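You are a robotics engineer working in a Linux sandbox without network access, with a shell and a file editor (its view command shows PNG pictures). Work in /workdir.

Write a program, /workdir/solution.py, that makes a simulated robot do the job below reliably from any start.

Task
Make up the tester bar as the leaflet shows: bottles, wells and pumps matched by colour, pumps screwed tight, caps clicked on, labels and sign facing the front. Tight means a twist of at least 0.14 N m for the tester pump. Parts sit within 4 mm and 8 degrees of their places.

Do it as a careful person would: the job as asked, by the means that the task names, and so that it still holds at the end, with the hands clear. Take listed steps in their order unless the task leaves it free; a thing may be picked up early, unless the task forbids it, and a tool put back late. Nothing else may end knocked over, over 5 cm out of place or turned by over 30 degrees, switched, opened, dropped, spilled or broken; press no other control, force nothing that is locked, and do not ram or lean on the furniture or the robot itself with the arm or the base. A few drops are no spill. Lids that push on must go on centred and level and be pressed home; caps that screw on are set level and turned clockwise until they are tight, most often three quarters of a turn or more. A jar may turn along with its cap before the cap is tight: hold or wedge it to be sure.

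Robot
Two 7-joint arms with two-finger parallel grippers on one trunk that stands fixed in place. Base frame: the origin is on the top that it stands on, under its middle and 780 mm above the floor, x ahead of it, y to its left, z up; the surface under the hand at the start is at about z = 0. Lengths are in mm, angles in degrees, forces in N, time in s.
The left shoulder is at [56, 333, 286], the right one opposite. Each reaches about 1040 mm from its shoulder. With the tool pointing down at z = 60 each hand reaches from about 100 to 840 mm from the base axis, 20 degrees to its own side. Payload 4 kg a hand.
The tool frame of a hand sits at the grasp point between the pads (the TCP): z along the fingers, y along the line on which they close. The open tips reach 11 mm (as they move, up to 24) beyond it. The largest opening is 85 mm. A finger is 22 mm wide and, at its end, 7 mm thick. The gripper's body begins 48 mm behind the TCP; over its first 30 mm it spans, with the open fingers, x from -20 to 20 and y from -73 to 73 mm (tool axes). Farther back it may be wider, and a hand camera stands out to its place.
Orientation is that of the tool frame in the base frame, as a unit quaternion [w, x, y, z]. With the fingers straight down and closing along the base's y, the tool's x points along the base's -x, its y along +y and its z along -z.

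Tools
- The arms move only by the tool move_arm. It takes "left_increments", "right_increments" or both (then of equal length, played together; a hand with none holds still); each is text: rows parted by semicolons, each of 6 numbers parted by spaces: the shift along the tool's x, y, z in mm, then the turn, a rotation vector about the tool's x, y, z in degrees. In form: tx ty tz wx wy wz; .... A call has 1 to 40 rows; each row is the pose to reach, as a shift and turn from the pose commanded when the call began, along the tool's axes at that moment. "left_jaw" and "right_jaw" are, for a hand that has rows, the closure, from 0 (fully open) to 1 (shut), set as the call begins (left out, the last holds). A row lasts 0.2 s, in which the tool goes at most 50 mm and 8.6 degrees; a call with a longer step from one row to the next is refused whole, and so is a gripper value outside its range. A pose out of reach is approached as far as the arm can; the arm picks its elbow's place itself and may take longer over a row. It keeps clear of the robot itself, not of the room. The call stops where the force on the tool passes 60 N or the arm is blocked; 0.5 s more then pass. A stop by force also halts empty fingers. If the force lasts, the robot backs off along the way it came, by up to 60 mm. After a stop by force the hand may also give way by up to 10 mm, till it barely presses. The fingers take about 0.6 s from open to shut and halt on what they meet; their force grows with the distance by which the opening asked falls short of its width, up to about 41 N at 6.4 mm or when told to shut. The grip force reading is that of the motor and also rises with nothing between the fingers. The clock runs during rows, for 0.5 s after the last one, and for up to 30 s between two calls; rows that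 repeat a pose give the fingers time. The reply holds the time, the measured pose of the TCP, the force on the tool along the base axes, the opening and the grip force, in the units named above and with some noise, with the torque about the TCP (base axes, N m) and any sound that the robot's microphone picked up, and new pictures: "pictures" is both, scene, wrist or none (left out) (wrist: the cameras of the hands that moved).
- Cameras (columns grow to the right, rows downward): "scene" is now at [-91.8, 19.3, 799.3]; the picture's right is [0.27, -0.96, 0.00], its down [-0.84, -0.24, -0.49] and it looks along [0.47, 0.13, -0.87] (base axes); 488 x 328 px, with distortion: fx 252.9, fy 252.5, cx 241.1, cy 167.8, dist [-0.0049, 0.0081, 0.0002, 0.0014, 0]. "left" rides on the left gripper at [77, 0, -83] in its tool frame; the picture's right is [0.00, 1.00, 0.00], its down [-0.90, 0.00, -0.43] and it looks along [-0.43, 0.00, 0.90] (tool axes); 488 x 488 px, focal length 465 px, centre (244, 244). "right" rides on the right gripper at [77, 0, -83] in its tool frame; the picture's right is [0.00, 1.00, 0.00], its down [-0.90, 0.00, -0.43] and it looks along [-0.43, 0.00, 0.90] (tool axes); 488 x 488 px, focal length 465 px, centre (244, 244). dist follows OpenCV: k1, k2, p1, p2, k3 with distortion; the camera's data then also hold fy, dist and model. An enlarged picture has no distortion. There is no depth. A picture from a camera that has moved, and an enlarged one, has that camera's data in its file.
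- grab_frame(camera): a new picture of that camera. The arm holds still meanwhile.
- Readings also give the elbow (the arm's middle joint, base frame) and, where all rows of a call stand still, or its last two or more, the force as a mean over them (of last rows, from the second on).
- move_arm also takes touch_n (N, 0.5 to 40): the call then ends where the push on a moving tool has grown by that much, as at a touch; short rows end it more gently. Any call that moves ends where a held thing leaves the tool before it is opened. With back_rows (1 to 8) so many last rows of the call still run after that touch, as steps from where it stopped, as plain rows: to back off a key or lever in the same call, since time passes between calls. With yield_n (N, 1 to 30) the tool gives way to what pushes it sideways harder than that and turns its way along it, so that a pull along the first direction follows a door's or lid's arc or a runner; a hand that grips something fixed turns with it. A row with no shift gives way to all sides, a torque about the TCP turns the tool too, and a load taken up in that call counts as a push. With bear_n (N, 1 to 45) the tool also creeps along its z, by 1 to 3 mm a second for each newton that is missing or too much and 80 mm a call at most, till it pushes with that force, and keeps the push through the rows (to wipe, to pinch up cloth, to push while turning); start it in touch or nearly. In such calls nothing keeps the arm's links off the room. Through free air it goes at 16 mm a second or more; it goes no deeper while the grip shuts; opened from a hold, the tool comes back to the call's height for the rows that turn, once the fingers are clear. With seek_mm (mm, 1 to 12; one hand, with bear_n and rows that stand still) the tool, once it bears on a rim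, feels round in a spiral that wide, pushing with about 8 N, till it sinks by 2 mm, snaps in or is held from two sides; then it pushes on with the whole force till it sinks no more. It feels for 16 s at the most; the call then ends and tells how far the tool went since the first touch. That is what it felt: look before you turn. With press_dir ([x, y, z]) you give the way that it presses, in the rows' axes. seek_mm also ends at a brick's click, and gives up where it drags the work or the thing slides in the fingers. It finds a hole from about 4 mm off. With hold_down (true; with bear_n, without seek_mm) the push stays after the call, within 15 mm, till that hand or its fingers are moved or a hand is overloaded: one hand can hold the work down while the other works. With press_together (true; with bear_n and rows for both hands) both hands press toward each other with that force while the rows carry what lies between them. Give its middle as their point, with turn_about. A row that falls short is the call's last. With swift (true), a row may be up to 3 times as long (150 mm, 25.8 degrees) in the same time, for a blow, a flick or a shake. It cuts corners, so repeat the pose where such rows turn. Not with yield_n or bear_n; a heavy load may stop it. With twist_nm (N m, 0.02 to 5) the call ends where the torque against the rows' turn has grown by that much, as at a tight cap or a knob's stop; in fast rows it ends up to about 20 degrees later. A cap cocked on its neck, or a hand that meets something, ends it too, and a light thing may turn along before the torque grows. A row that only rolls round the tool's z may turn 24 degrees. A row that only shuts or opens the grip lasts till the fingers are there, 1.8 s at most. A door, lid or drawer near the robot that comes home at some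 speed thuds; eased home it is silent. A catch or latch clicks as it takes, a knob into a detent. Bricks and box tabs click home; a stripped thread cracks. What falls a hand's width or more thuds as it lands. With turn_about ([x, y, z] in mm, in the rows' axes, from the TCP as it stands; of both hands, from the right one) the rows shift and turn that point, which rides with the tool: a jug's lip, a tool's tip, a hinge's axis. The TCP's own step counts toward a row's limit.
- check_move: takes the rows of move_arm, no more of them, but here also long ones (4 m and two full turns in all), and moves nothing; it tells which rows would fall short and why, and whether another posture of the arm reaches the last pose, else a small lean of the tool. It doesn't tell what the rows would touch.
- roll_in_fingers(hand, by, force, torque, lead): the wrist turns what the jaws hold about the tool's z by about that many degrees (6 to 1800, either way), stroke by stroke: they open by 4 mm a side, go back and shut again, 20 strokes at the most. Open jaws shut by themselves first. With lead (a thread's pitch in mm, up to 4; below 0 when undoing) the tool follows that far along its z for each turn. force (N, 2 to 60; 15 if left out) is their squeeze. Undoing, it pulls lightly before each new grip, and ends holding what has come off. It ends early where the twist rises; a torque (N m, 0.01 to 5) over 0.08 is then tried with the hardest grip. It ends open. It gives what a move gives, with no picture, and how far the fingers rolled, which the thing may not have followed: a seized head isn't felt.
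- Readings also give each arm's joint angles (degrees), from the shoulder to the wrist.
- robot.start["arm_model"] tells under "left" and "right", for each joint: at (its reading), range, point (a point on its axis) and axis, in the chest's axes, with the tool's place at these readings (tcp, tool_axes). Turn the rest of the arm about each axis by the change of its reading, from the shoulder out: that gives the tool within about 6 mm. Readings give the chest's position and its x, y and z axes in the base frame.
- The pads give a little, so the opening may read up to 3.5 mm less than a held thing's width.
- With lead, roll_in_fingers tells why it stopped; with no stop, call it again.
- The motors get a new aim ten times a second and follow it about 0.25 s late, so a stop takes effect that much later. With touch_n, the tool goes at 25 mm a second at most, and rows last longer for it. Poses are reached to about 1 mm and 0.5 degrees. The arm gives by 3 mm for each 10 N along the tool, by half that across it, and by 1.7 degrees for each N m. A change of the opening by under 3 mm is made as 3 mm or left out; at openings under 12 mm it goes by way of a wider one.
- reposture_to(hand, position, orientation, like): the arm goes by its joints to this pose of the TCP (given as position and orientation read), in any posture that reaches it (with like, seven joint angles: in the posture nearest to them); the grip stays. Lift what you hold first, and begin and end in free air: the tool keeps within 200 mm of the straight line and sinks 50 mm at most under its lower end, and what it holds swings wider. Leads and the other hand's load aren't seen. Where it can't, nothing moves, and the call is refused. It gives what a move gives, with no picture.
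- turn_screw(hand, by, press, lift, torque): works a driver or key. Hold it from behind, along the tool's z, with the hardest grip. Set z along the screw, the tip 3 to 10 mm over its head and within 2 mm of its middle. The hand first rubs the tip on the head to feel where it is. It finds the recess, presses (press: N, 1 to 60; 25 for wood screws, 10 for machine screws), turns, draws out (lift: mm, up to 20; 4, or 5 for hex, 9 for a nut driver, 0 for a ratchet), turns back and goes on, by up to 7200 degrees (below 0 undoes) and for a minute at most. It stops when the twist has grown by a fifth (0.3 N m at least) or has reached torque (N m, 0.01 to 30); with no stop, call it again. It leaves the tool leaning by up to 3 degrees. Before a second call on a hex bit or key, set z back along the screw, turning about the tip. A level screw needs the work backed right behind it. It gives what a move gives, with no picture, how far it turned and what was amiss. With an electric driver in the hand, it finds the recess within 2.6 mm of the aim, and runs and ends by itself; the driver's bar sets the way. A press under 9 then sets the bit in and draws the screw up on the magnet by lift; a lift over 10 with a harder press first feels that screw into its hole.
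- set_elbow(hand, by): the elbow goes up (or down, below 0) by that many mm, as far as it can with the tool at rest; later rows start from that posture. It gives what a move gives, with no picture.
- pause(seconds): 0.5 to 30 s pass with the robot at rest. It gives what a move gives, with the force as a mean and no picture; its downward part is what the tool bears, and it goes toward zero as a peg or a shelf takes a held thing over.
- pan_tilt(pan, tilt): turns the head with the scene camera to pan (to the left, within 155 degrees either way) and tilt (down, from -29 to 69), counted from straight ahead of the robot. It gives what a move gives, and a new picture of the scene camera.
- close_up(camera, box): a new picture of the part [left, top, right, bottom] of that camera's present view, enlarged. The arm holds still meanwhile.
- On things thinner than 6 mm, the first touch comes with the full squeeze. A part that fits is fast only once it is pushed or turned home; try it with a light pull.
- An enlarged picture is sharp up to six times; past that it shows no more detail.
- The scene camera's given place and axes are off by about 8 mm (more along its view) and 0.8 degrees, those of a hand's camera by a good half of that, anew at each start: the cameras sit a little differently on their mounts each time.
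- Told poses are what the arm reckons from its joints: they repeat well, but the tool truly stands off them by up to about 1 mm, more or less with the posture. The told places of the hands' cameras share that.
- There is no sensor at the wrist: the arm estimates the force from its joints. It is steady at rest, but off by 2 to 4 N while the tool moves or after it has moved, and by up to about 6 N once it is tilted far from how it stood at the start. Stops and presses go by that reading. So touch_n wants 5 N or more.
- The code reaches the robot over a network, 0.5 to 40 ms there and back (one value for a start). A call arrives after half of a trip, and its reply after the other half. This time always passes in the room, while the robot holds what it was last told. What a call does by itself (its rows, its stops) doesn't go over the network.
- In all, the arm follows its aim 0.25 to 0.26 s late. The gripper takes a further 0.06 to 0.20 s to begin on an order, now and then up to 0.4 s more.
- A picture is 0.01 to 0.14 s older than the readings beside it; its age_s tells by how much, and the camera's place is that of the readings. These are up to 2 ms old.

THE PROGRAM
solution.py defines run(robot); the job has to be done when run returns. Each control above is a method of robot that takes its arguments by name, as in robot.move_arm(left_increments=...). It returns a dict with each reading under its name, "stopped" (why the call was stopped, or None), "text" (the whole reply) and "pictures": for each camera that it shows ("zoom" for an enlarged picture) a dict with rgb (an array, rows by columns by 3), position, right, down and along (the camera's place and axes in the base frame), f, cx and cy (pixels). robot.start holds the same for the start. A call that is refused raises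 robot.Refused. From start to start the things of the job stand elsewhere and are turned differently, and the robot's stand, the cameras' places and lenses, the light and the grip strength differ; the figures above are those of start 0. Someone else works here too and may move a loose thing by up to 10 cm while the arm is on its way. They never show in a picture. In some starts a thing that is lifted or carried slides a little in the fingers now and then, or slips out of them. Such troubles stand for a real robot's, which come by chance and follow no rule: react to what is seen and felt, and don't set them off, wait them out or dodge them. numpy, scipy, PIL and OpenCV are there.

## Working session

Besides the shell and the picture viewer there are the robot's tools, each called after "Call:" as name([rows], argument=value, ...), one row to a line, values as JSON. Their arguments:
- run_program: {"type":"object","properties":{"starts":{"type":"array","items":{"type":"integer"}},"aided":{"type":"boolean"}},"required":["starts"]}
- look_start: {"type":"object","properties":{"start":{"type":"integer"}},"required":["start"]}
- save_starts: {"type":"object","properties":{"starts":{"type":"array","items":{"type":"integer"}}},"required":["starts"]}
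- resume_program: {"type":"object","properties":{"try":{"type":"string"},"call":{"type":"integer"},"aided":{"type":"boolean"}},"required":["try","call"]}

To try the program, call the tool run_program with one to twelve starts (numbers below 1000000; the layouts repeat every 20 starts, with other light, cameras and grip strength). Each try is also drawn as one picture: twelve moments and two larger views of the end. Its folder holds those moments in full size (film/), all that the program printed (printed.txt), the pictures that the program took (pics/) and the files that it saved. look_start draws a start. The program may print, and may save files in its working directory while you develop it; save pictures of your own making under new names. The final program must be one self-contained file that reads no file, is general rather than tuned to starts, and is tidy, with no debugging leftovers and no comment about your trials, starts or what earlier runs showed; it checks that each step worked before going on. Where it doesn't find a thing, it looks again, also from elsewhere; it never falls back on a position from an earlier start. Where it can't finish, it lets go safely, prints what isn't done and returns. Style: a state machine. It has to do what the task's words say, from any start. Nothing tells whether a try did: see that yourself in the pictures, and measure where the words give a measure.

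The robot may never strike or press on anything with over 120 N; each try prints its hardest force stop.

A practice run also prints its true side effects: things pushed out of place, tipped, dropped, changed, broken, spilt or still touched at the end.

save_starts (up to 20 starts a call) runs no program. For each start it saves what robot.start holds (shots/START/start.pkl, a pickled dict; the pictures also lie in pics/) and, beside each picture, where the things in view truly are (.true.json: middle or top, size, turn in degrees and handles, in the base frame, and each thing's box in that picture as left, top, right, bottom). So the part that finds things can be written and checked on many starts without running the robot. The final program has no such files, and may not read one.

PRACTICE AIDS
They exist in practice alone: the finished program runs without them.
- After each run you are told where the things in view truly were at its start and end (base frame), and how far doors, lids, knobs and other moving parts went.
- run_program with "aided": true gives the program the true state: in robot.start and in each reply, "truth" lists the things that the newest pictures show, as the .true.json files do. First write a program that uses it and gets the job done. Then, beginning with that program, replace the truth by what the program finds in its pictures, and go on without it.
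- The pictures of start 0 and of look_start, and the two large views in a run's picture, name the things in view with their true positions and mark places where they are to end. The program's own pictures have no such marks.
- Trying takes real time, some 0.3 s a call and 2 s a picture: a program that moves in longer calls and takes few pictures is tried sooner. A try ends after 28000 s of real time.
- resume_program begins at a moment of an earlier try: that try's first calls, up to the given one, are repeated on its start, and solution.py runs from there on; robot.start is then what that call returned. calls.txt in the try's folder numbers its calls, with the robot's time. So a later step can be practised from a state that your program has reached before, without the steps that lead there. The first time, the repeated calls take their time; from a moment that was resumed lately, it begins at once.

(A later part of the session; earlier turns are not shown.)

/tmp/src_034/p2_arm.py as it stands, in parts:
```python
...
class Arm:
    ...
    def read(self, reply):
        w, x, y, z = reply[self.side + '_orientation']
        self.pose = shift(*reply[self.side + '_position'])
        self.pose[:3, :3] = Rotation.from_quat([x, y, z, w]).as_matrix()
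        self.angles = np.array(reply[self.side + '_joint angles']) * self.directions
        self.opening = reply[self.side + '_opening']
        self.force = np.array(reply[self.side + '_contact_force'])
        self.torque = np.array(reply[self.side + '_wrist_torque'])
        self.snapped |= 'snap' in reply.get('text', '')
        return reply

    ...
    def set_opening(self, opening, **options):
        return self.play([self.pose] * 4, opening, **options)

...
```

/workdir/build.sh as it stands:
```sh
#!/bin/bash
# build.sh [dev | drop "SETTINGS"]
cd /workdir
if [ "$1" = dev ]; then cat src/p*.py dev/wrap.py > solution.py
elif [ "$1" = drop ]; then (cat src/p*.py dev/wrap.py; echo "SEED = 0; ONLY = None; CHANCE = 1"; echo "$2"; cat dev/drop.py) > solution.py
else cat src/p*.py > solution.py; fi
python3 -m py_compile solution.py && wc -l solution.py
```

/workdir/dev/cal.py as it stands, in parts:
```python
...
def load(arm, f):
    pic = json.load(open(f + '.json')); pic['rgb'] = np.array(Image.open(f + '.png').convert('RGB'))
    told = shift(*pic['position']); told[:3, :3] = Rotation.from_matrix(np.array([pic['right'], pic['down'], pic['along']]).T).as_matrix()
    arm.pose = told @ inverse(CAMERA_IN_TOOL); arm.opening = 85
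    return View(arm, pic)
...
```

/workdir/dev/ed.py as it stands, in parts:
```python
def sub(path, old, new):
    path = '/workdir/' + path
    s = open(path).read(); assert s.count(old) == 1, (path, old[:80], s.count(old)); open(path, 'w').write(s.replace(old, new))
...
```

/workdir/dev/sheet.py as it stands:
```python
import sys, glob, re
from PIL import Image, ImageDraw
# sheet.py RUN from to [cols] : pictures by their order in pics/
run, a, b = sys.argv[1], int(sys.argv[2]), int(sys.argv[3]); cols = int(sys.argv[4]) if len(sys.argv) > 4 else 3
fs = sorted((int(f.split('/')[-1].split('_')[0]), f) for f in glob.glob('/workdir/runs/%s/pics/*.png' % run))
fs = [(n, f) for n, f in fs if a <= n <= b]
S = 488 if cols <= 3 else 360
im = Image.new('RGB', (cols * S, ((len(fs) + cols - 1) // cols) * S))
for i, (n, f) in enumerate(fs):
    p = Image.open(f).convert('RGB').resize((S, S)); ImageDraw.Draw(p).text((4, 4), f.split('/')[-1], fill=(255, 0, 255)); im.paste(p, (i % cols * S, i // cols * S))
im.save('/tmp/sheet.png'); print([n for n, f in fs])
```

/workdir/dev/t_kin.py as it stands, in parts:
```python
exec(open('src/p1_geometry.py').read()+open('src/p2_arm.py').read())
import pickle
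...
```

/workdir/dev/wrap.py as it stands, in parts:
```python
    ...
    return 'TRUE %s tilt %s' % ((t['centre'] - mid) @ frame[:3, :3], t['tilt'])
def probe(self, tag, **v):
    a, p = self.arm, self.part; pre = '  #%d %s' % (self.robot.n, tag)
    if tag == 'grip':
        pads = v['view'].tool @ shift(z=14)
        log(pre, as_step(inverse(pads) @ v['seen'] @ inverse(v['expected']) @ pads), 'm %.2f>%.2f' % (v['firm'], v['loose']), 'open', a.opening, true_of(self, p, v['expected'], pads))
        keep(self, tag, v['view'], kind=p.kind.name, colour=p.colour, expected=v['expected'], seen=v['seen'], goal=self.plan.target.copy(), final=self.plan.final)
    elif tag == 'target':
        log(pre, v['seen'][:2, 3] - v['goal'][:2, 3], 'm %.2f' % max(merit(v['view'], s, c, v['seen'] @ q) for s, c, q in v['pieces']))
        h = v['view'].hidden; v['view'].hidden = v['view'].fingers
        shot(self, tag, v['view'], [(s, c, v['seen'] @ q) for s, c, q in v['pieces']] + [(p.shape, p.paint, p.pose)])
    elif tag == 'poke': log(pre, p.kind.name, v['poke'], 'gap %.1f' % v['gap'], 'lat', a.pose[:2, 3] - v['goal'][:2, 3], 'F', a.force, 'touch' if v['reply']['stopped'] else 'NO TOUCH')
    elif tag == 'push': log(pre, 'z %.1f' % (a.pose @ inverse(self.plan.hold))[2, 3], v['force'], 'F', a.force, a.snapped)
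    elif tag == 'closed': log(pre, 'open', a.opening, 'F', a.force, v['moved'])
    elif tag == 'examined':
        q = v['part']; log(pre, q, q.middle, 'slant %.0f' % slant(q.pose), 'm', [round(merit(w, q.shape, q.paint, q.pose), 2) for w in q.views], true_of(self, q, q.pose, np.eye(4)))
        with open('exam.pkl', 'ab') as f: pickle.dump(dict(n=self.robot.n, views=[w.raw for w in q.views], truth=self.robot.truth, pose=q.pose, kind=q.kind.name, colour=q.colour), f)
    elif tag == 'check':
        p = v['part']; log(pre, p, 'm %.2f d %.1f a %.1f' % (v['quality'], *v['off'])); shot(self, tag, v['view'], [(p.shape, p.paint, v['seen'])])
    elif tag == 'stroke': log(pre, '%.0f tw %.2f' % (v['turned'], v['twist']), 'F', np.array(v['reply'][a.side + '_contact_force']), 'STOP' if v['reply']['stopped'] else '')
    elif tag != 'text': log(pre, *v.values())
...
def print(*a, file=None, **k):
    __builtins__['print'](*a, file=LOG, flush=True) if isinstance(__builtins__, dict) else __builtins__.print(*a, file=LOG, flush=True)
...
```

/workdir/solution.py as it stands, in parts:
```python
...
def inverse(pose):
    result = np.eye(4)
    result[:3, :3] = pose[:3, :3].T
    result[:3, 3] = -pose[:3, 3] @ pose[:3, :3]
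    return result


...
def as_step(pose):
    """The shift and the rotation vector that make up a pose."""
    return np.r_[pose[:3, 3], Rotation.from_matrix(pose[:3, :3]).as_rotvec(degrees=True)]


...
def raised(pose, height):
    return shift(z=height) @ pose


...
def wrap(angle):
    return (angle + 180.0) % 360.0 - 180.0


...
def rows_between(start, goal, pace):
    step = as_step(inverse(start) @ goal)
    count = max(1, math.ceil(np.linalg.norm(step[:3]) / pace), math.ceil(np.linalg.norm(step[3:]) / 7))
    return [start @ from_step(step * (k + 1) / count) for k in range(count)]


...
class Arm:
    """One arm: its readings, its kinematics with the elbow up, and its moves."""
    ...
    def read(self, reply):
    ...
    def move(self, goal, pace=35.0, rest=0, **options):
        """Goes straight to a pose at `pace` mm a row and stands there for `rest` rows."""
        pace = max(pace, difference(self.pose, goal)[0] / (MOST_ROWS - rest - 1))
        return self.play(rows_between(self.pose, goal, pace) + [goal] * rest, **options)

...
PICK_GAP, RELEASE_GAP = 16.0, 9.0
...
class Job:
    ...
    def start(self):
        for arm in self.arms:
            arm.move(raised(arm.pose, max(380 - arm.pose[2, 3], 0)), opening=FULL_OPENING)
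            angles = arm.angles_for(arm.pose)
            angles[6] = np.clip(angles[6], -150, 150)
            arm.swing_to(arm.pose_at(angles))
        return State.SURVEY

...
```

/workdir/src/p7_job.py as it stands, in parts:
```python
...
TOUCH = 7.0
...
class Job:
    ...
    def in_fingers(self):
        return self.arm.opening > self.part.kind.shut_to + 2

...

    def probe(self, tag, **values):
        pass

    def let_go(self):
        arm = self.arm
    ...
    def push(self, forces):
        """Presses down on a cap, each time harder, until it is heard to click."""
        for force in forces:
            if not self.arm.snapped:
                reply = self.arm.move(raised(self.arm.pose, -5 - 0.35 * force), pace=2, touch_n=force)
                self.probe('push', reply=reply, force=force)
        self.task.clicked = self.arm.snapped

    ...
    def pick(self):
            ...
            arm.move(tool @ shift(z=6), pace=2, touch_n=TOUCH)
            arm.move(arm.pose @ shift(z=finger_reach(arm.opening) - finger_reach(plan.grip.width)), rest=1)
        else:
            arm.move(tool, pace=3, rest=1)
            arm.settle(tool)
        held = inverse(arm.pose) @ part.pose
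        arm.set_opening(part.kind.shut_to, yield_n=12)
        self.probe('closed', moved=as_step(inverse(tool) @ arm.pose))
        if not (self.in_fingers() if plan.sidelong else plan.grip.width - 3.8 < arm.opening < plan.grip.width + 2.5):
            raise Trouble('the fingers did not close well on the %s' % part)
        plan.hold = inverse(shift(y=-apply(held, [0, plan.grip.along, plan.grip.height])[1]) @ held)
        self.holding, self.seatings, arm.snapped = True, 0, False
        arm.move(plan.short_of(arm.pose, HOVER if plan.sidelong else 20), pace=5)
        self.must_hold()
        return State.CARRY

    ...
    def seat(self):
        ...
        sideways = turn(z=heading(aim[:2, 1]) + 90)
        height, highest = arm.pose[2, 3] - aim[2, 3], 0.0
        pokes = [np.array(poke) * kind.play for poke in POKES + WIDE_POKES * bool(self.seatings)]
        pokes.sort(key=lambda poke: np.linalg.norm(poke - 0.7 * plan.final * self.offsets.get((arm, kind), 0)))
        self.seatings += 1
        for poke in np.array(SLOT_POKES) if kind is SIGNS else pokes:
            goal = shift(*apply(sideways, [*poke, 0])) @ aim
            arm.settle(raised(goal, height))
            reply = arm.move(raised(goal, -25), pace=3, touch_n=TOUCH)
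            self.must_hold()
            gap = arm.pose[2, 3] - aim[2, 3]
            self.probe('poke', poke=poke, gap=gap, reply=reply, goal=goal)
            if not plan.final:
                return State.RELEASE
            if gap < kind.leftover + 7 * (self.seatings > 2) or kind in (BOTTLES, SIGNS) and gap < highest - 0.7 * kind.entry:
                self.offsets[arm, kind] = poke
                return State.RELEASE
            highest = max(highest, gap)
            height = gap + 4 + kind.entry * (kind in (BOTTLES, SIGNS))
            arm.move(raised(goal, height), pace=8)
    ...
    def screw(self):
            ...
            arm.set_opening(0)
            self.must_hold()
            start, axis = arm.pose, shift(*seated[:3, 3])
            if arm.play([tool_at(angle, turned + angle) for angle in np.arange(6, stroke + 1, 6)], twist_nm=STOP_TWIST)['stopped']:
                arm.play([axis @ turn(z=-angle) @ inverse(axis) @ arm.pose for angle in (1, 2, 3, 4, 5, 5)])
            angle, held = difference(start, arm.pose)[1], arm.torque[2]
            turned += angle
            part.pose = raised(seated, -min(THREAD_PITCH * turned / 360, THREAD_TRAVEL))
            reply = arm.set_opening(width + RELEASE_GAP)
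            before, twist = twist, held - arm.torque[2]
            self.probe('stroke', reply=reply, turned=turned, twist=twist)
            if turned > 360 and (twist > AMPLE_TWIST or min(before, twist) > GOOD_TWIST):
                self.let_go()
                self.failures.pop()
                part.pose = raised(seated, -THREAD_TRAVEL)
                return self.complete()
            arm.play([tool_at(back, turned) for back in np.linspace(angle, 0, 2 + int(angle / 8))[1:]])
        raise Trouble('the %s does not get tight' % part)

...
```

```bash
cd /workdir && n=$(grep -n "TROUBLE #210" runs/034_start47/log.txt | head -1 | cut -d: -f1); sed -n "$((n+2)),$((n+52))p" runs/034_start47/log.txt | grep -v "^pick:\|RECOVER" | cut -c1-200; python dev/sheet.py 034_start47 222 345 4
```

```text
  #219 bar 0.79 0.79 0.1 0.03
  #228 IDENT brown bottle [284.7 600.8  25.5] slant 93 m 0.67 TRUE [([284.0, 599.0, 25.0], 90)]
  #237 examined brown bottle [284.2 600.4  26.7] slant 93 m [0.67, 0.61, 0.56, 0.52] TRUE [-0.2 -1.4 -1.7] tilt 90
   label_evidence 1.00
#242 t=396 cpu=35 PICK left brown bottle at [284.1 599.8  26.7] slant 93 w48.20 cost 108 lean 23/23 side 105/-30 STAGE well 0
  #255 closed open 43.9 F [ 0.9 -1.4  5. ] [ 0.3 -0.9 -0.4  0.  -0.1 -0.2]
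TROUBLE #255 pick the fingers did not close well on the brown bottle
  #264 bar 0.79 0.79 0.1 0.04
#269 t=441 cpu=38 PICK left brown bottle at [284.3 599.7  26.7] slant 93 w23.59 cost 120 lean 28/28 side -77/148 STAGE well 0
TROUBLE #276 pick the hand met something on its way to the brown bottle
  #284 bar 0.79 0.79 0.0 0.03
#288 t=472 cpu=41 PICK left brown bottle at [285.5 597.3  26.7] slant 93 w23.59 cost 119 lean 26/26 side 110/-70 STAGE well 0
TROUBLE #296 pick the hand met something on its way to the brown bottle
  #305 bar 0.6 0.78 0.9 0.02
#310 t=514 cpu=44 PICK right brown bottle at [285.4 597.2  26.7] slant 93 w48.20 cost 121 lean 44/44 side 124/-11 STAGE well 0
  #331 closed open 43.9 F [-2.9 -2.1  3.5] [ 2.2  1.1 -2.7 -0.5 -0.2 -0.1]
TROUBLE #331 pick the fingers did not close well on the brown bottle
  #339 bar 0.79 0.75 1.2 0.0
#350 t=588 cpu=48 PICK left brown bottle at [286.1 596.6  26.7] slant 93 w23.59 cost 122 lean 31/31 side -65/115 STAGE well 0
TROUBLE #357 pick the hand met something on its way to the brown bottle
  #365 bar 0.75 0.79 0.4 0.03
  #379 IDENT brown bottle [357.6 557.4  27.1] slant 93 m 0.75 TRUE [([357.0, 557.0, 24.0], 90)]
  #388 examined brown bottle [357.4 558.   26.6] slant 93 m [0.72, 0.73, 0.44, 0.51] TRUE [-0.4 -1.  -2.6] tilt 90
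   label_evidence 1.00
#393 t=656 cpu=55 PICK left brown bottle at [358.1 557.6  26.6] slant 93 w48.45 cost 71 lean 42/53 side 126/90 STAGE well 0
TROUBLE #399 pick the brown bottle is no longer where it was
  #407 bar 0.77 0.79 0.3 0.02
  #416 IDENT brown bottle [358.2 558.2  23.9] slant 90 m 0.73 TRUE [([357.0, 557.0, 24.0], 90)]
  #425 examined brown bottle [357.7 558.5  23.9] slant 90 m [0.72, 0.73, 0.69, 0.59] TRUE [-0.7 -1.5  0.1] tilt 90
   label_evidence 1.00
#430 t=722 cpu=63 PICK left brown bottle at [358.1 557.3  23.9] slant 90 w48.65 cost 50 lean 45/45 side -64/-135 STAGE well 0
  #444 closed open 46.0 F [0.5 0.3 2.2] [ 0.6  0.5 -0.1 -0.1 -0.4  0. ]
  #445 way 250
  #451 grip [ 0. -0.  0.  0.  0.  0.] m 0.44>0.27 open 46.0 TRUE [ 0.1 -0.1  0.5] tilt 0
  #452 poke bottle [0. 0.] gap 0.3 lat [-0.3 -0.1] F [0. 0. 2.] touch
#462 t=782 cpu=64 PICK left brown bottle at [245.3  -9.   65.8] slant 0 w32.65 cost 8 lean 8/8 side 138/90 final well 0
  #475 closed open 30.8 F [-0.3 -1.7  2. ] [ 0.2  0.3 -0.3 -0.1 -0.1  0.3]
  #476 way 270
[225, 232, 237, 254, 260, 264, 270, 274, 279, 286, 303, 308, 314, 324, 329, 335]
```

View /tmp/sheet.png

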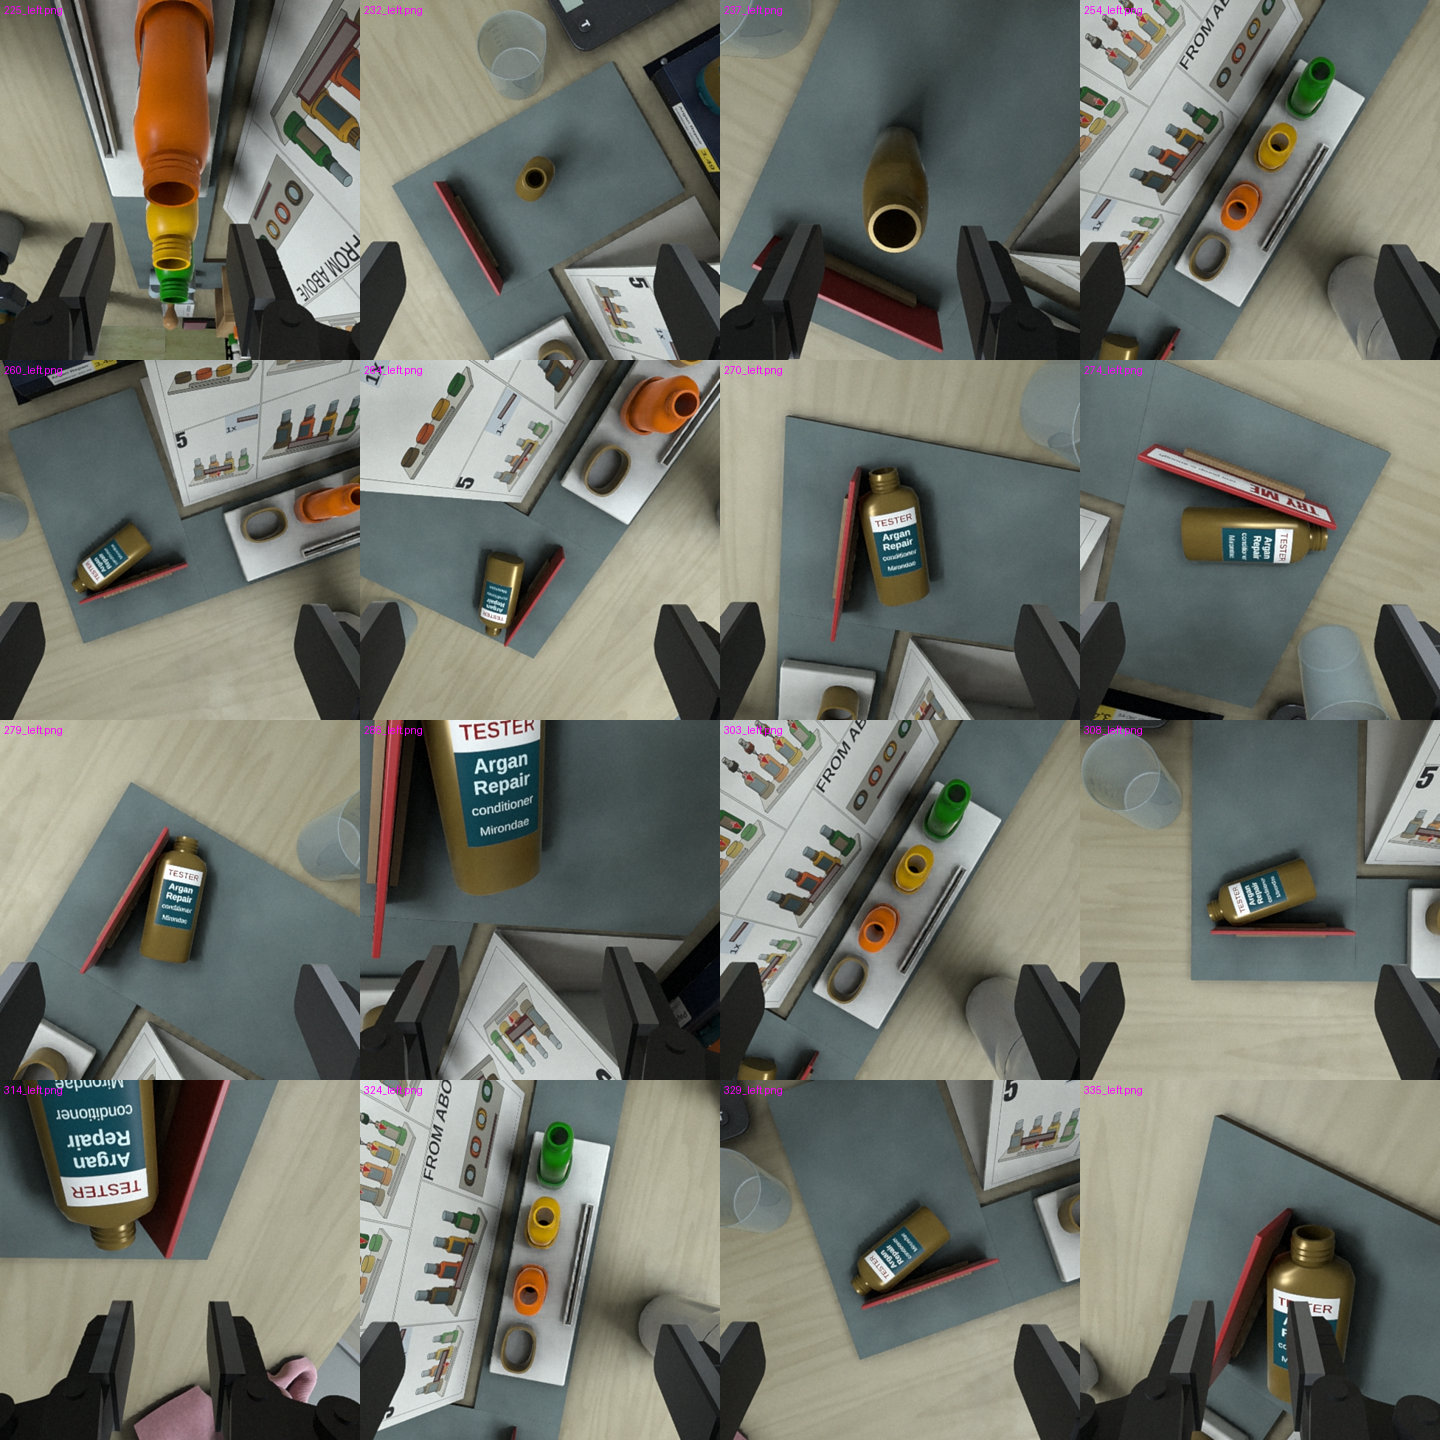

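```bash
cd /workdir && n=$(grep -n "TROUBLE #849" runs/034_start42/log.txt | head -1 | cut -d: -f1); sed -n "$((n-6)),$((n+16))p" runs/034_start42/log.txt | grep -v "^pick:\|RECOVER" | cut -c1-200; sed -n 2,5p runs/034_start42/log.txt | cut -c1-700; for r in runs/034_*; do awk '/SCREW/{printf "\n"} /stroke/{printf "%s(%s) ", $3, $5}' $r/log.txt; done | awk '{print $(NF-2), $(NF-1), $NF}' | paste - - - - | cut -c1-200
```

```text
  #818 push z 143.6 20 F [-1.5 -2.2 16.1] False
   #819 heard: snap
  #819 push z 132.8 28 F [-3.  -3.6 22.1] True
  #824 check blue cap m 0.77 d 0.6 a 80.0
cap of the orange well: done
#831 t=1373 cpu=47 PICK left blue cap at [ 232.7 -298.2   21.2] slant 90 w26.69 cost 39 lean 45/45 side 119/80 final well 2
TROUBLE #849 pick the hand met something on its way to the blue cap
  #858 bar 0.72 0.75 0.6 0.04
#863 t=1432 cpu=48 PICK left blue cap at [ 231.7 -297.5   21.2] slant 90 w26.69 cost 31 lean 45/45 side -61/-80 final well 2
TROUBLE #871 pick the hand met something on its way to the blue cap
  #880 bar 0.65 0.74 0.5 0.04
#884 t=1469 cpu=50 PICK left blue cap at [ 217.2 -231.1   21.3] slant 90 w26.69 cost 33 lean 0/0 side -59/-90 STAGE well 2
  #897 closed open 26.4 F [ 0.6 -0.8  1.7] [ 0.2 -0.7 -0.1 -0.   0.4  0.2]
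  #898 way 70
  #903 grip [ 0.4  0.   0.2 -0.   0.  -0. ] m 0.62>0.66 open 26.4 TRUE [ 0.3 -0.1 -0.1] tilt 90
  #905 poke cap [0. 0.] gap 0.8 lat [-0.2 -0. ] F [ 0.1 -1.   0.3] touch
#918 t=1515 cpu=51 PICK left blue cap at [244.7 -58.9  21.2] slant 90 w26.69 cost 22 lean 45/45 side 90/-80 final well 2
  #931 closed open 26.4 F [-0.6 -0.6 -1.6] [ 0.4  0.2  0.3 -0.1 -0.  -0.1]
  #932 way 231
  right mount [ 3.5  0.9  7.  -0.7 -0.3 -0.4] bar [260.2 220.1  22.9] -180.0
  left mount [-0.2 -1.6 -1.2 -0.1 -0.1  0.4] bar [260.1 220.7  23.6] 179.9
  ['brown', 'orange', 'yellow', 'green'] leaflet [429.7 213.   -0.4] clutter [([355.0, -200.0], [19.0, 13.0]), ([256.0, -361.0], [32.0, 17.0]), ([418.0, -262.0], [77.0, 79.0])]
  brown bottle [335.6 565.7  66. ] | orange bottle [413.3 560.6  66. ] | yellow bottle [340.1 475.7  66. ] | green bottle [415.2 472.5  66. ] | brown pump [ 440.  -220.9  121. ] | orange pump [ 370.5 -220.9  121. ] | yellow pump [ 440.2 -290.6  121. ] | green pump [ 370.4 -290.6  121. ] | blue cap [ 235.4 -296.7   21.2] | blue cap [ 220.8 -230.4   21.2] | blue cap [ 281.9 -289.7   25. ] | blue cap [ 281.8 -217.8   25. ] | red sign [244.7 526.1  29. ]awk: cmd. line:1: (FILENAME=- FNR=1) fatal: attempt to access field -2
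```

```bash
cd /workdir && ls runs/034_start42/pics/*.png | sed 's/.*\///' | awk -F_ '$1>=840 && $1<=1100' | tr '\n' ' '; echo; grep -c . runs/034_start42/calls.txt; grep -n "grab_frame\|close_up" runs/034_start42/calls.txt | awk '$1+0>=835 && $1+0<=900' | tr '\n' ';'; echo; grep "grab_frame\|close_up" runs/034_start42/calls.txt | awk '{n++} $1>=835 && $1<=900{print n, $0}' | head -3;  ls runs/034_start42/pics/*.png | sed 's/.*\///' | sort -n | awk 'NR>3{n++; if (n>=88 && n<=98) printf "%d:%s ", n, $0}'; for r in runs/034_*; do awk '/SCREW/{printf "\n"} /stroke/{printf "%s(%s) ", $3, $5}' $r/log.txt; done | awk 'NF>2{print $(NF-2), $(NF-1), $NF}' | paste - - - - | cut -c1-200
```

```text
1009_left.png 1016_left.png 1022_left.png 1036_left.png 1052_left.png 1057_left.png 1070_left.png 846_right.png 853_right.png 859_right.png 872_right.png 884_right.png 891_right.png 907_left.png 918_left.png 923_left.png 930_left.png 941_left.png 945_left.png 951_left.png 964_left.png 975_left.png 980_left.png 986_left.png 999_left.png 
1158
847:847 1407.8 s grab_frame;858:858 1424.8 s grab_frame;863:863 1432.1 s grab_frame;869:869 1445.8 s grab_frame;880:880 1461.8 s grab_frame;884:884 1468.7 s grab_frame;890:890 1478.9 s grab_frame;
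86 847 1407.8 s grab_frame
87 858 1424.8 s grab_frame
88 863 1432.1 s grab_frame
88:923_left.png 89:930_left.png 90:941_left.png 91:945_left.png 92:951_left.png 93:964_left.png 94:975_left.png 95:980_left.png 96:986_left.png 97:999_left.png 98:1009_left.png 497(0.07) 540(0.26) 547(0.57)	361(-0.15) 482(0.01) 546(0.44)	479(-0.05) 550(0.25) 556(0.62)	421(0.18) 534(0.23) 553(0.38)
499(-0.07) 539(0.19) 553(0.70)	361(0.05) 451(0.03) 549(0.44)	414(0.01) 534(0.20) 549(0.72)	480(-0.02) 525(0.10) 549(0.59)
380(0.07) 500(0.06) 549(0.50)	379(0.08) 499(0.12) 551(0.58)	479(0.05) 550(0.32) 555(0.51)	480(0.00) 552(0.32) 558(0.21)
522(0.06) 536(0.20) 553(0.51)	562(-0.06) 569(0.01) 575(0.36)	418(0.08) 538(0.23) 552(0.59)	554(0.20) 560(0.18) 565(0.40)
360(0.02) 480(0.08) 551(0.56)	359(0.02) 479(0.01) 546(0.68)	480(0.01) 540(0.24) 549(0.49)	480(0.05) 544(0.22) 550(0.62)
480(-0.03) 541(0.22) 550(0.63)	387(0.06) 507(-0.11) 550(0.59)	319(-0.02) 439(0.03) 550(0.57)	360(0.02) 480(0.00) 550(0.52)
552(0.12) 557(0.32) 564(0.36)	480(-0.09) 543(0.22) 551(0.40)	477(0.02) 539(0.22) 551(0.40)	538(0.14) 547(0.14) 552(0.64)
481(-0.08) 539(0.18) 553(0.64)	480(0.01) 552(0.02) 556(0.63)	360(0.00) 480(0.01) 551(0.76)	
```

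```bash
cd /workdir && python dev/sheet.py 034_start42 907 951 3
```

```text
[907, 918, 923, 930, 941, 945, 951]
```

View /tmp/sheet.png

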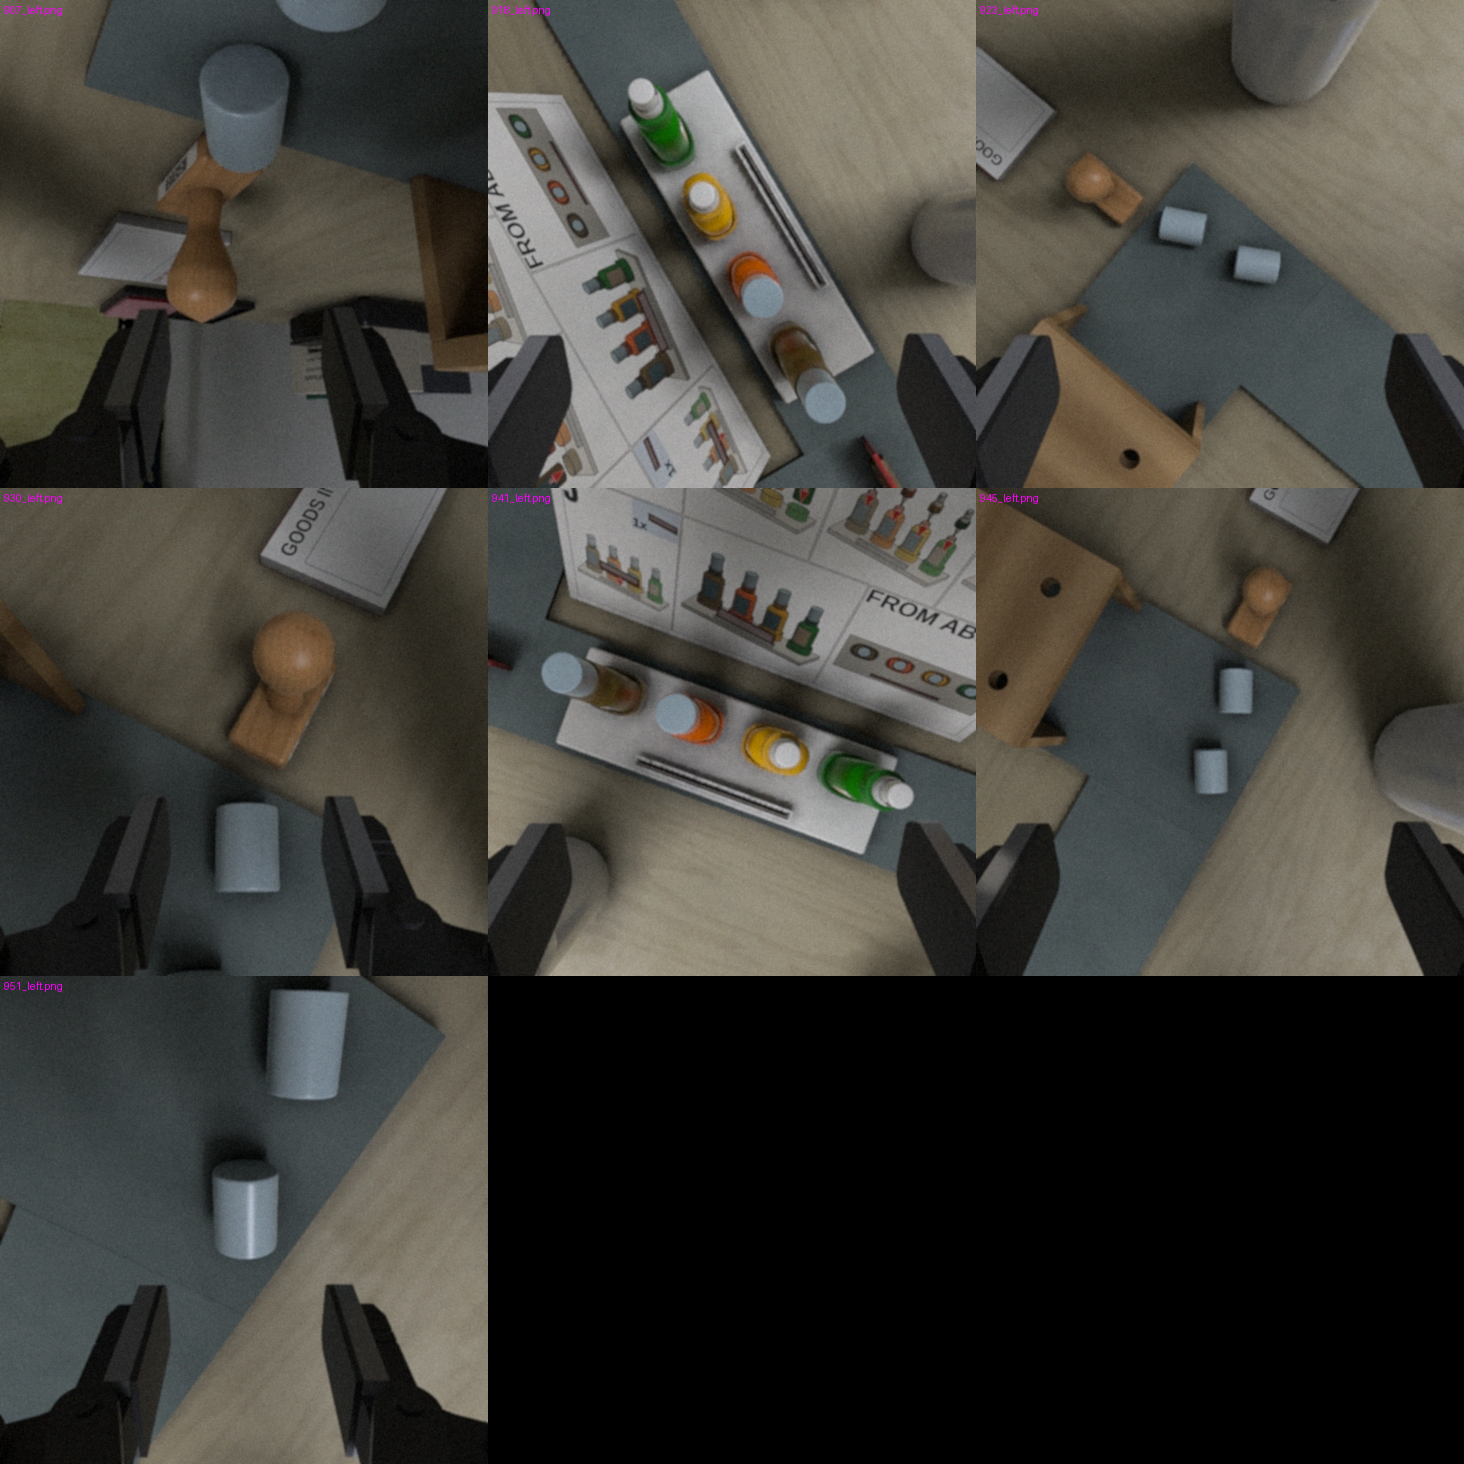

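```bash
cd /workdir && python - <<'E'
import json, glob
seen = {}
for n in (0, 2, 8, 14):
  for f in glob.glob('shots/%d/**/*.true.json' % n, recursive=True):
    d = json.load(open(f))
    for t in (d if isinstance(d, list) else d.get('things', d)):
        c = t.get('centre') or t.get('middle')
        if c and c[0] < 520 and not t['name'].startswith(('tester', 'dust')): seen[(n, t['name'], tuple(c))] = (t.get('size'), t.get('turn', t.get('yaw')))
for k, v in sorted(seen.items()):
    if k[0] in (0, 2): print(k, v)
E
for r in runs/034_* runs/033_*; do sed -n 4p $r/log.txt | sed 's/.*clutter//' | cut -c1-200; done
```

```text
 [([353.0, -144.0], [19.0, 13.0]), ([255.0, -312.0], [30.0, 18.0]), ([354.0, -269.0], [14.0, 19.0]), ([418.0, -204.0], [75.0, 75.0])]
 [([355.0, -200.0], [19.0, 13.0]), ([256.0, -361.0], [32.0, 17.0]), ([418.0, -262.0], [77.0, 79.0])]
 [([353.0, -143.0], [19.0, 13.0]), ([257.0, -313.0], [30.0, 19.0]), ([355.0, -269.0], [13.0, 18.0]), ([419.0, -205.0], [75.0, 76.0])]
 [([353.0, -144.0], [19.0, 13.0]), ([255.0, -313.0], [30.0, 17.0]), ([355.0, -271.0], [12.0, 18.0]), ([419.0, -206.0], [75.0, 75.0])]
 [([353.0, -142.0], [18.0, 13.0]), ([256.0, -311.0], [29.0, 17.0]), ([355.0, -268.0], [13.0, 17.0]), ([418.0, -203.0], [74.0, 75.0])]
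 [([352.0, -144.0], [18.0, 13.0]), ([254.0, -312.0], [29.0, 17.0]), ([354.0, -270.0], [13.0, 17.0]), ([417.0, -205.0], [74.0, 75.0])]
 [([353.0, -144.0], [19.0, 14.0]), ([254.0, -312.0], [30.0, 18.0]), ([355.0, -271.0], [13.0, 18.0]), ([418.0, -205.0], [76.0, 76.0])]
 [([353.0, -201.0], [17.0, 13.0]), ([254.0, -362.0], [33.0, 17.0]), ([352.0, -324.0], [13.0, 19.0]), ([417.0, -264.0], [74.0, 75.0])]
 [([352.0, -143.0], [18.0, 13.0]), ([255.0, -312.0], [30.0, 18.0]), ([354.0, -268.0], [13.0, 18.0]), ([418.0, -206.0], [74.0, 75.0])]
 [([355.0, -144.0], [18.0, 14.0]), ([258.0, -313.0], [30.0, 18.0]), ([356.0, -270.0], [12.0, 16.0]), ([420.0, -206.0], [78.0, 78.0])]
 [([353.0, -143.0], [17.0, 12.0]), ([255.0, -311.0], [30.0, 17.0]), ([355.0, -269.0], [12.0, 17.0]), ([419.0, -205.0], [75.0, 74.0])]
 [([207.0, -314.0], [30.0, 20.0]), ([361.0, -208.0], [74.0, 75.0])]
 [([297.0, -200.0], [18.0, 12.0]), ([207.0, -361.0], [33.0, 19.0]), ([360.0, -261.0], [75.0, 73.0])]
```

```bash
cd /workdir && ls shots | head -30 | tr '\n' ' '; ls -R shots/0 | head; python - <<'E'
import pickle, glob
seen = {}
for r in ('034_start41', '034_start42'):
    f = open('runs/%s/data.pkl' % r, 'rb')
    try:
        while True:
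            d = pickle.load(f)
            for t in d['truth'] or []:
                c = t.get('centre')
                if c and c[0] < 520 and not t['name'].startswith(('tester', 'dust')): seen[(r[-2:], t['name'])] = {k: v for k, v in t.items() if k in ('centre', 'size', 'turn', 'yaw', 'top')}
    except EOFError: pass
f = open('runs/034_start42/exam.pkl', 'rb')
try:
    while True:
        d = pickle.load(f)
        for t in d['truth'] or []:
            if not t['name'].startswith(('tester', 'dust')): seen[('42', t['name'])] = {k: v for k, v in t.items() if k in ('centre', 'size', 'turn', 'yaw', 'top')}
except EOFError: pass
for k, v in sorted(seen.items()): print(k, v)
E
```

```text
0 1 10 11 12 13 14 15 16 17 18 19 2 3 4 5 6 7 8 9 shots/0:
pics
start.pkl

shots/0/pics:
000_left.json
000_left.png
000_left.true.json
000_right.json
000_right.png
('41', 'kit board') {'centre': [345.0, 200.0, 49.0], 'size': [956.0, 320.0, 98.0], 'yaw': -90.0}
('41', 'leaflet') {'centre': [422.0, 250.0, 133.0], 'size': [420.0, 193.0, 265.0], 'yaw': -88.0}
('41', 'rubber stamp') {'centre': [250.0, -320.0, 39.0], 'size': [62.0, 32.0, 78.0], 'yaw': -90.0}
('42', 'flip lid') {'centre': [655.0, -59.0, 265.0]}
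('42', 'kit board') {'centre': [345.0, 150.0, 49.0], 'size': [956.0, 320.0, 98.0], 'yaw': -90.0}
('42', 'leaflet') {'centre': [429.0, 211.0, 133.0], 'size': [420.0, 193.0, 265.0], 'yaw': -91.0}
('42', 'rubber stamp') {'centre': [250.0, -370.0, 39.0], 'size': [62.0, 32.0, 78.0], 'yaw': -90.0}
('42', 'shampoo bottle') {'centre': [655.0, -231.0, 160.0], 'size': [67.0, 38.0, 211.0], 'yaw': -88.0}
```

```bash
cd /workdir && sed -n '845,853p;868,874p;889,897p;922,930p' runs/034_start42/calls.txt | tr '\n' ';'; echo; n=$(grep -n "TROUBLE #849" runs/034_start42/log.txt | head -1 | cut -d: -f1); sed -n "$((n+17)),$((n+40))p" runs/034_start42/log.txt | grep -v "^pick:\|RECOVER" | cut -c1-200
```

```text
845 1407.1 s move_arm;846 1407.8 s move_arm;847 1407.8 s grab_frame;848 1409.2 s move_arm;849 1410.3 s move_arm;850 1411.8 s move_arm;851 1413.8 s move_arm;852 1415.8 s move_arm;853 1418.6 s reposture_to;868 1445.7 s move_arm;869 1445.8 s grab_frame;870 1447.1 s move_arm;871 1448.2 s move_arm;872 1449.7 s move_arm;873 1451.7 s move_arm;874 1453.7 s move_arm;889 1478.9 s move_arm;890 1478.9 s grab_frame;891 1479.8 s move_arm;892 1482.7 s move_arm;893 1483.9 s move_arm;894 1484.8 s move_arm;895 1485.8 s move_arm;896 1486.7 s move_arm;897 1488.4 s move_arm;922 1527.3 s move_arm;923 1528.1 s move_arm;924 1528.1 s grab_frame;925 1529.0 s move_arm;926 1531.9 s move_arm;927 1533.3 s move_arm;928 1534.2 s move_arm;929 1535.1 s move_arm;930 1536.1 s move_arm;
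  #937 grip [-0.2 -0.  -0.2  0.   0.  -0.2] m 0.48>0.51 open 26.4 TRUE [-0.5  0.1 -0.3] tilt 0
  #937 target [ 0.  -0.2] m 0.65
  #941 poke cap [0. 0.] gap 1.3 lat [-0.1 -0.3] F [ 0.9 -0.3  1. ] touch
   #942 heard: snap
  #942 push z 141.2 20 F [ 0.3  0.  -1.4] True
  #947 check blue cap m 0.65 d 1.2 a 80.0
cap of the yellow well: done
#954 t=1573 cpu=53 PICK left blue cap at [ 231.7 -297.5   21.2] slant 90 w26.69 cost 34 lean 0/0 side -62/-135 STAGE well 3
  #967 closed open 26.4 F [ 0.5 -0.8  0. ] [-0.2 -0.2  0.9  0.5 -0.  -0. ]
  #968 way 70
  #973 grip [ 0.2  0.2 -0.  -0.   0.   0.2] m 0.52>0.60 open 26.4 TRUE [ 1.2 -0.  -0.3] tilt 90
  #980 poke cap [0. 0.] gap 0.5 lat [-0.  -0.2] F [0.6 0.3 1.7] touch
#989 t=1620 cpu=54 PICK left blue cap at [244.1 -59.3  21.2] slant 90 w26.69 cost 20 lean 37/53 side -135/-140 final well 3
  #1001 closed open 26.4 F [-0.5  1.4 -0.5] [-0.5  0.1 -0.2 -0.1 -0.2 -0.1]
  #1002 way 230
  #1007 grip [-0.2  0.1  0.1 -0.   0.   0. ] m 0.60>0.63 open 25.9 TRUE [-0.1 -0.5  0.2] tilt 1
  #1007 target [-2.2 -0.3] m 0.68
  #1009 poke cap [0. 0.] gap 10.8 lat [ 0.4 -0.1] F [-0.7 -2.6  1.3] touch
  #1014 poke cap [0.6 1. ] gap 10.6 lat [0.1 0.1] F [-0.9 -1.   1. ] touch
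  #1019 poke cap [-0.6 -1. ] gap 10.8 lat [0.2 0.3] F [-1.  -2.1  1.8] touch
  #1024 poke cap [-0.6  1. ] gap 10.3 lat [ 0.6 -0.4] F [ 0.  -1.4  0.1] touch
  #1029 poke cap [ 0.6 -1. ] gap 11.0 lat [0.3 0.3] F [ 0.4 -1.1  0.9] touch
  #1034 poke cap [1.2 0. ] gap 10.5 lat [-0.2  0.4] F [0.  0.  1.3] touch
  #1039 poke cap [-1.2  0. ] gap 2.1 lat [0.1 0.2] F [-0.9 -1.2  0.9] touch
```

```bash
cd /workdir && cat src/p1*.py src/p2*.py > solution.py && cat >> solution.py <<'E'

def run(robot):
    np.set_printoptions(suppress=True, precision=2, linewidth=200)
    side = 'left'
    a = Arm.__new__(Arm); a.robot = robot; a.side = side; a.sign = 1
    a.directions = np.array([-a.sign, 1, a.sign, 1, a.sign, 1, a.sign]); a.snapped = False
    a.read(robot.start)
    print([l for l in robot.start['text'].split('\n') if l.startswith(('left', 'stop', 'row'))])
    print(a.pose[:3, 2], a.pose[:3, 0])
    goal = raised(a.pose, -55)
    rows = '; '.join(' '.join('%.2f' % v for v in as_step(inverse(a.pose) @ p)) for p in rows_between(a.pose, goal, 10))
    print(robot.check_move(left_increments=rows)['text'][:600])
    for k in range(3):
        r = a.move(goal, pace=5, touch_n=7)
        print(r['stopped'], a.pose[:3, 3], a.force, a.angles, r['left_elbow'], r['text'].split('\n')[-1][:300])
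    robot.pan_tilt(pan=-40, tilt=65)
E
```

```text
(no output)
```

Call:
resume_program(try="034_start42", call=848)

```text
start 42: the program ran to its end; ended at 1415 s after 5 calls; force stops 0; side effects: none; picture: runs/035_start42/film.png
truly, at the start (base frame, mm): tester bottle middle [335.0, 565.0, 66.0], turned -82.0 degrees; tester bottle middle [413.0, 560.0, 66.0], turned -104.0 degrees; tester bottle middle [340.0, 475.0, 66.0], turned -70.0 degrees; tester bottle middle [415.0, 472.0, 66.0], turned -96.0 degrees; tester sign middle [245.0, 525.0, 29.0], turned -90.0 degrees; tester pump middle [440.0, -221.0, 79.0], turned -90.0 degrees; dust cap middle [220.0, -231.0, 21.0], turned 121.0 degrees; tester pump middle [370.0, -221.0, 79.0], turned -90.0 degrees; dust cap middle [234.0, -297.0, 21.0], turned -61.0 degrees; tester pump middle [440.0, -291.0, 79.0], turned -90.0 degrees; dust cap middle [281.0, -218.0, 25.0], turned 180.0 degrees; tester pump middle [370.0, -291.0, 79.0], turned -90.0 degrees; dust cap middle [281.0, -290.0, 25.0], turned 180.0 degrees; flip lid middle [655.0, -59.0, 265.0], turned to -0.0 degrees (shut 0.0, open 165.0); flip lid middle [655.0, 15.0, 265.0], turned to -0.0 degrees (shut 0.0, open 165.0); shampoo bottle middle [655.0, -157.0, 160.0], turned -92.0 degrees
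truly, at the end (base frame, mm): tester bottle middle [260.0, 337.0, 82.0], turned -92.0 degrees; tester bottle middle [260.0, 259.0, 82.0], turned -93.0 degrees; tester sign middle [245.0, 525.0, 29.0], turned -90.0 degrees; tester pump middle [260.0, 337.0, 107.0], turned -152.0 degrees; dust cap middle [232.0, -298.0, 21.0], turned -152.0 degrees; dust cap middle [260.0, 337.0, 160.0], turned 80.0 degrees; dust cap middle [260.0, 259.0, 160.0], turned 97.0 degrees; rubber stamp middle [250.0, -370.0, 39.0], turned -90.0 degrees; block of goods-in forms middle [265.0, -510.0, 5.0], turned -90.0 degrees; kit board middle [345.0, 150.0, 49.0], turned -90.0 degrees; price checker middle [612.0, -395.0, 104.0], turned -90.0 degrees; shampoo bottle middle [655.0, -231.0, 160.0], turned -88.0 degrees
truly, parts that move: flip lid turns from 0 (shut) to 165 (open) degrees: -0 at the start, -0 to -0 on the way, -0 at the end; flip lid turns from 0 (shut) to 165 (open) degrees: -0 at the start, -0 to -0 on the way, -0 at the end; flip lid turns from 0 (shut) to 165 (open) degrees: -0 at the start, -0 to -0 on the way, -0 at the end; price checker switch slides from 0 (shut) to 14 (open) mm: 0 at the start, 0 to 0 on the way, 0 at the end; ticket printer switch slides from 0 (shut) to 14 (open) mm: 0 at the start, 0 to 0 on the way, 0 at the end; print key slides from 0 (shut) to 4 (open) mm: -0 at the start, -0 to -0 on the way, -0 at the end; kitchen scale tare button slides from 0 (shut) to 2 (open) mm: -0 at the start, -0 to -0 on the way, -0 at the end
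['left_position: [225.0, -283.9, 99.3]', 'left_orientation: [0.33, 0.471, 0.794, -0.196]', 'left_contact_force: [0.6, -0.3, -0.3]', 'left_wrist_torque: [0.09, 0.03, -0.2]', 'left_opening: 42.4', 'left_grip_force: 0.1', 'left_joint angles: [106.7, 47.0, 37.4, 111.6, 25.5, -16.4, 124.7]', 'left_elbow: [-23.0, 30.8, 570.0]', "left joints allow a turn about the tool's z of: [0.0, -360.0]"]
[ 0.34 -0.62 -0.71] [-0.34  0.62 -0.71]
every row is in reach
None [ 225.1 -284.1   44.4] [ 0.8 -1.  -0.6] [-103.3   53.4   32.1  111.6   10.5  -22.1  137.8] [-12.0, -2.0, 534.0] head pan, tilt: [17.5, 60.2]
None [ 225.  -284.1   44.5] [ 0.8 -0.9 -0.8] [-103.3   53.4   32.1  111.6   10.6  -22.1  137.7] [-12.0, -2.0, 534.0] head pan, tilt: [17.5, 60.2]
None [ 224.7 -283.5   44.2] [ 0.7 -0.5 -0.9] [-104.1   53.8   32.8  112.     9.7  -22.6  137.5] [-16.9, -3.0, 532.0] head pan, tilt: [17.5, 60.2]
```

```bash
cd /workdir && cat > /tmp/e5.py <<'E'
import sys; sys.path.insert(0, 'dev')
from ed import *
sub('src/p7_job.py', "        if not (self.in_fingers() if plan.sidelong else plan.grip.width - 3.8 < arm.opening < plan.grip.width + 2.5):\n",
    "        if not self.in_fingers() or not (plan.sidelong or -2.5 < plan.grip.width - arm.opening < (3.8 if plan.final else 6.5)):\n")
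sub('src/p7_job.py', "                reply = self.arm.move(raised(self.arm.pose, -5 - 0.35 * force), pace=2, touch_n=force)\n                self.probe('push', reply=reply, force=force)",
    "                self.arm.move(raised(self.arm.pose, -5 - 0.35 * force), pace=2, touch_n=force)\n                self.probe('push', force=force)")
sub('src/p7_job.py', "            reply = arm.move(raised(goal, -25), pace=3, touch_n=TOUCH)\n", "            arm.move(raised(goal, -25), pace=3, touch_n=TOUCH)\n")
sub('src/p7_job.py', "self.probe('poke', poke=poke, gap=gap, reply=reply, goal=goal)", "self.probe('poke', poke=poke, gap=gap, goal=goal)")
sub('src/p7_job.py', "            reply = arm.set_opening(width + RELEASE_GAP)\n", "            arm.set_opening(width + RELEASE_GAP)\n")
sub('src/p7_job.py', "self.probe('stroke', reply=reply, turned=turned, twist=twist)", "self.probe('stroke', turned=turned, twist=twist)")
sub('dev/wrap.py', ", 'F', a.force, 'touch' if v['reply']['stopped'] else 'NO TOUCH')", ", 'F', a.force)")
sub('dev/wrap.py', ", 'F', np.array(v['reply'][a.side + '_contact_force']), 'STOP' if v['reply']['stopped'] else '')", ")")
sub('src/p7_job.py', "    def probe(self, tag, **values):\n        pass\n\n", "")
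sub('build.sh', "else cat src/p*.py > solution.py; fi", "else cat src/p*.py | grep -v '^ *self.probe(' > solution.py; fi")
sub('src/p2_arm.py', "        self.force = np.array(reply[self.side + '_contact_force'])\n", "")
sub('dev/wrap.py', "def probe(self, tag, **v):\n", "_read = Arm.read\ndef read_(self, reply):\n    self.force = np.array(reply[self.side + '_contact_force']); return _read(self, reply)\nArm.read = read_\ndef probe(self, tag, **v):\n")
E
python /tmp/e5.py; grep -n "\.force" src/*.py; ./build.sh; grep -n "probe" solution.py; python - <<'E'
import ast, re
src = open('/workdir/solution.py').read()
tree = ast.parse(src)
names = set()
for n in ast.walk(tree):
    if isinstance(n, (ast.FunctionDef, ast.ClassDef)): names.add(n.name)
for n in tree.body:
    if isinstance(n, ast.Assign):
        for t in n.targets:
            for e in ast.walk(t):
                if isinstance(e, ast.Name): names.add(e.id)
print([k for k in sorted(names) if len(re.findall(r'\b%s\b' % k, src)) < 2])
for f in ast.walk(tree):
    if isinstance(f, ast.FunctionDef):
        st = {e.id for e in ast.walk(f) if isinstance(e, ast.Name) and isinstance(e.ctx, ast.Store)} | {a.arg for a in f.args.args}
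        ld = {e.id for e in ast.walk(f) if isinstance(e, ast.Name) and isinstance(e.ctx, ast.Load)}
        if st - ld - {'_', 'self'}: print(f.name, st - ld - {'_', 'self'})
print(max(map(len, src.split('\n'))), sum(len(l) > 130 for l in src.split('\n')))
E
```

```text
2184 solution.py
['__post_init__', '__str__', 'carry', 'check', 'choose', 'finish', 'hand_over', 'pick', 'press', 'recover', 'release', 'review', 'screw', 'survey']
142 14
```

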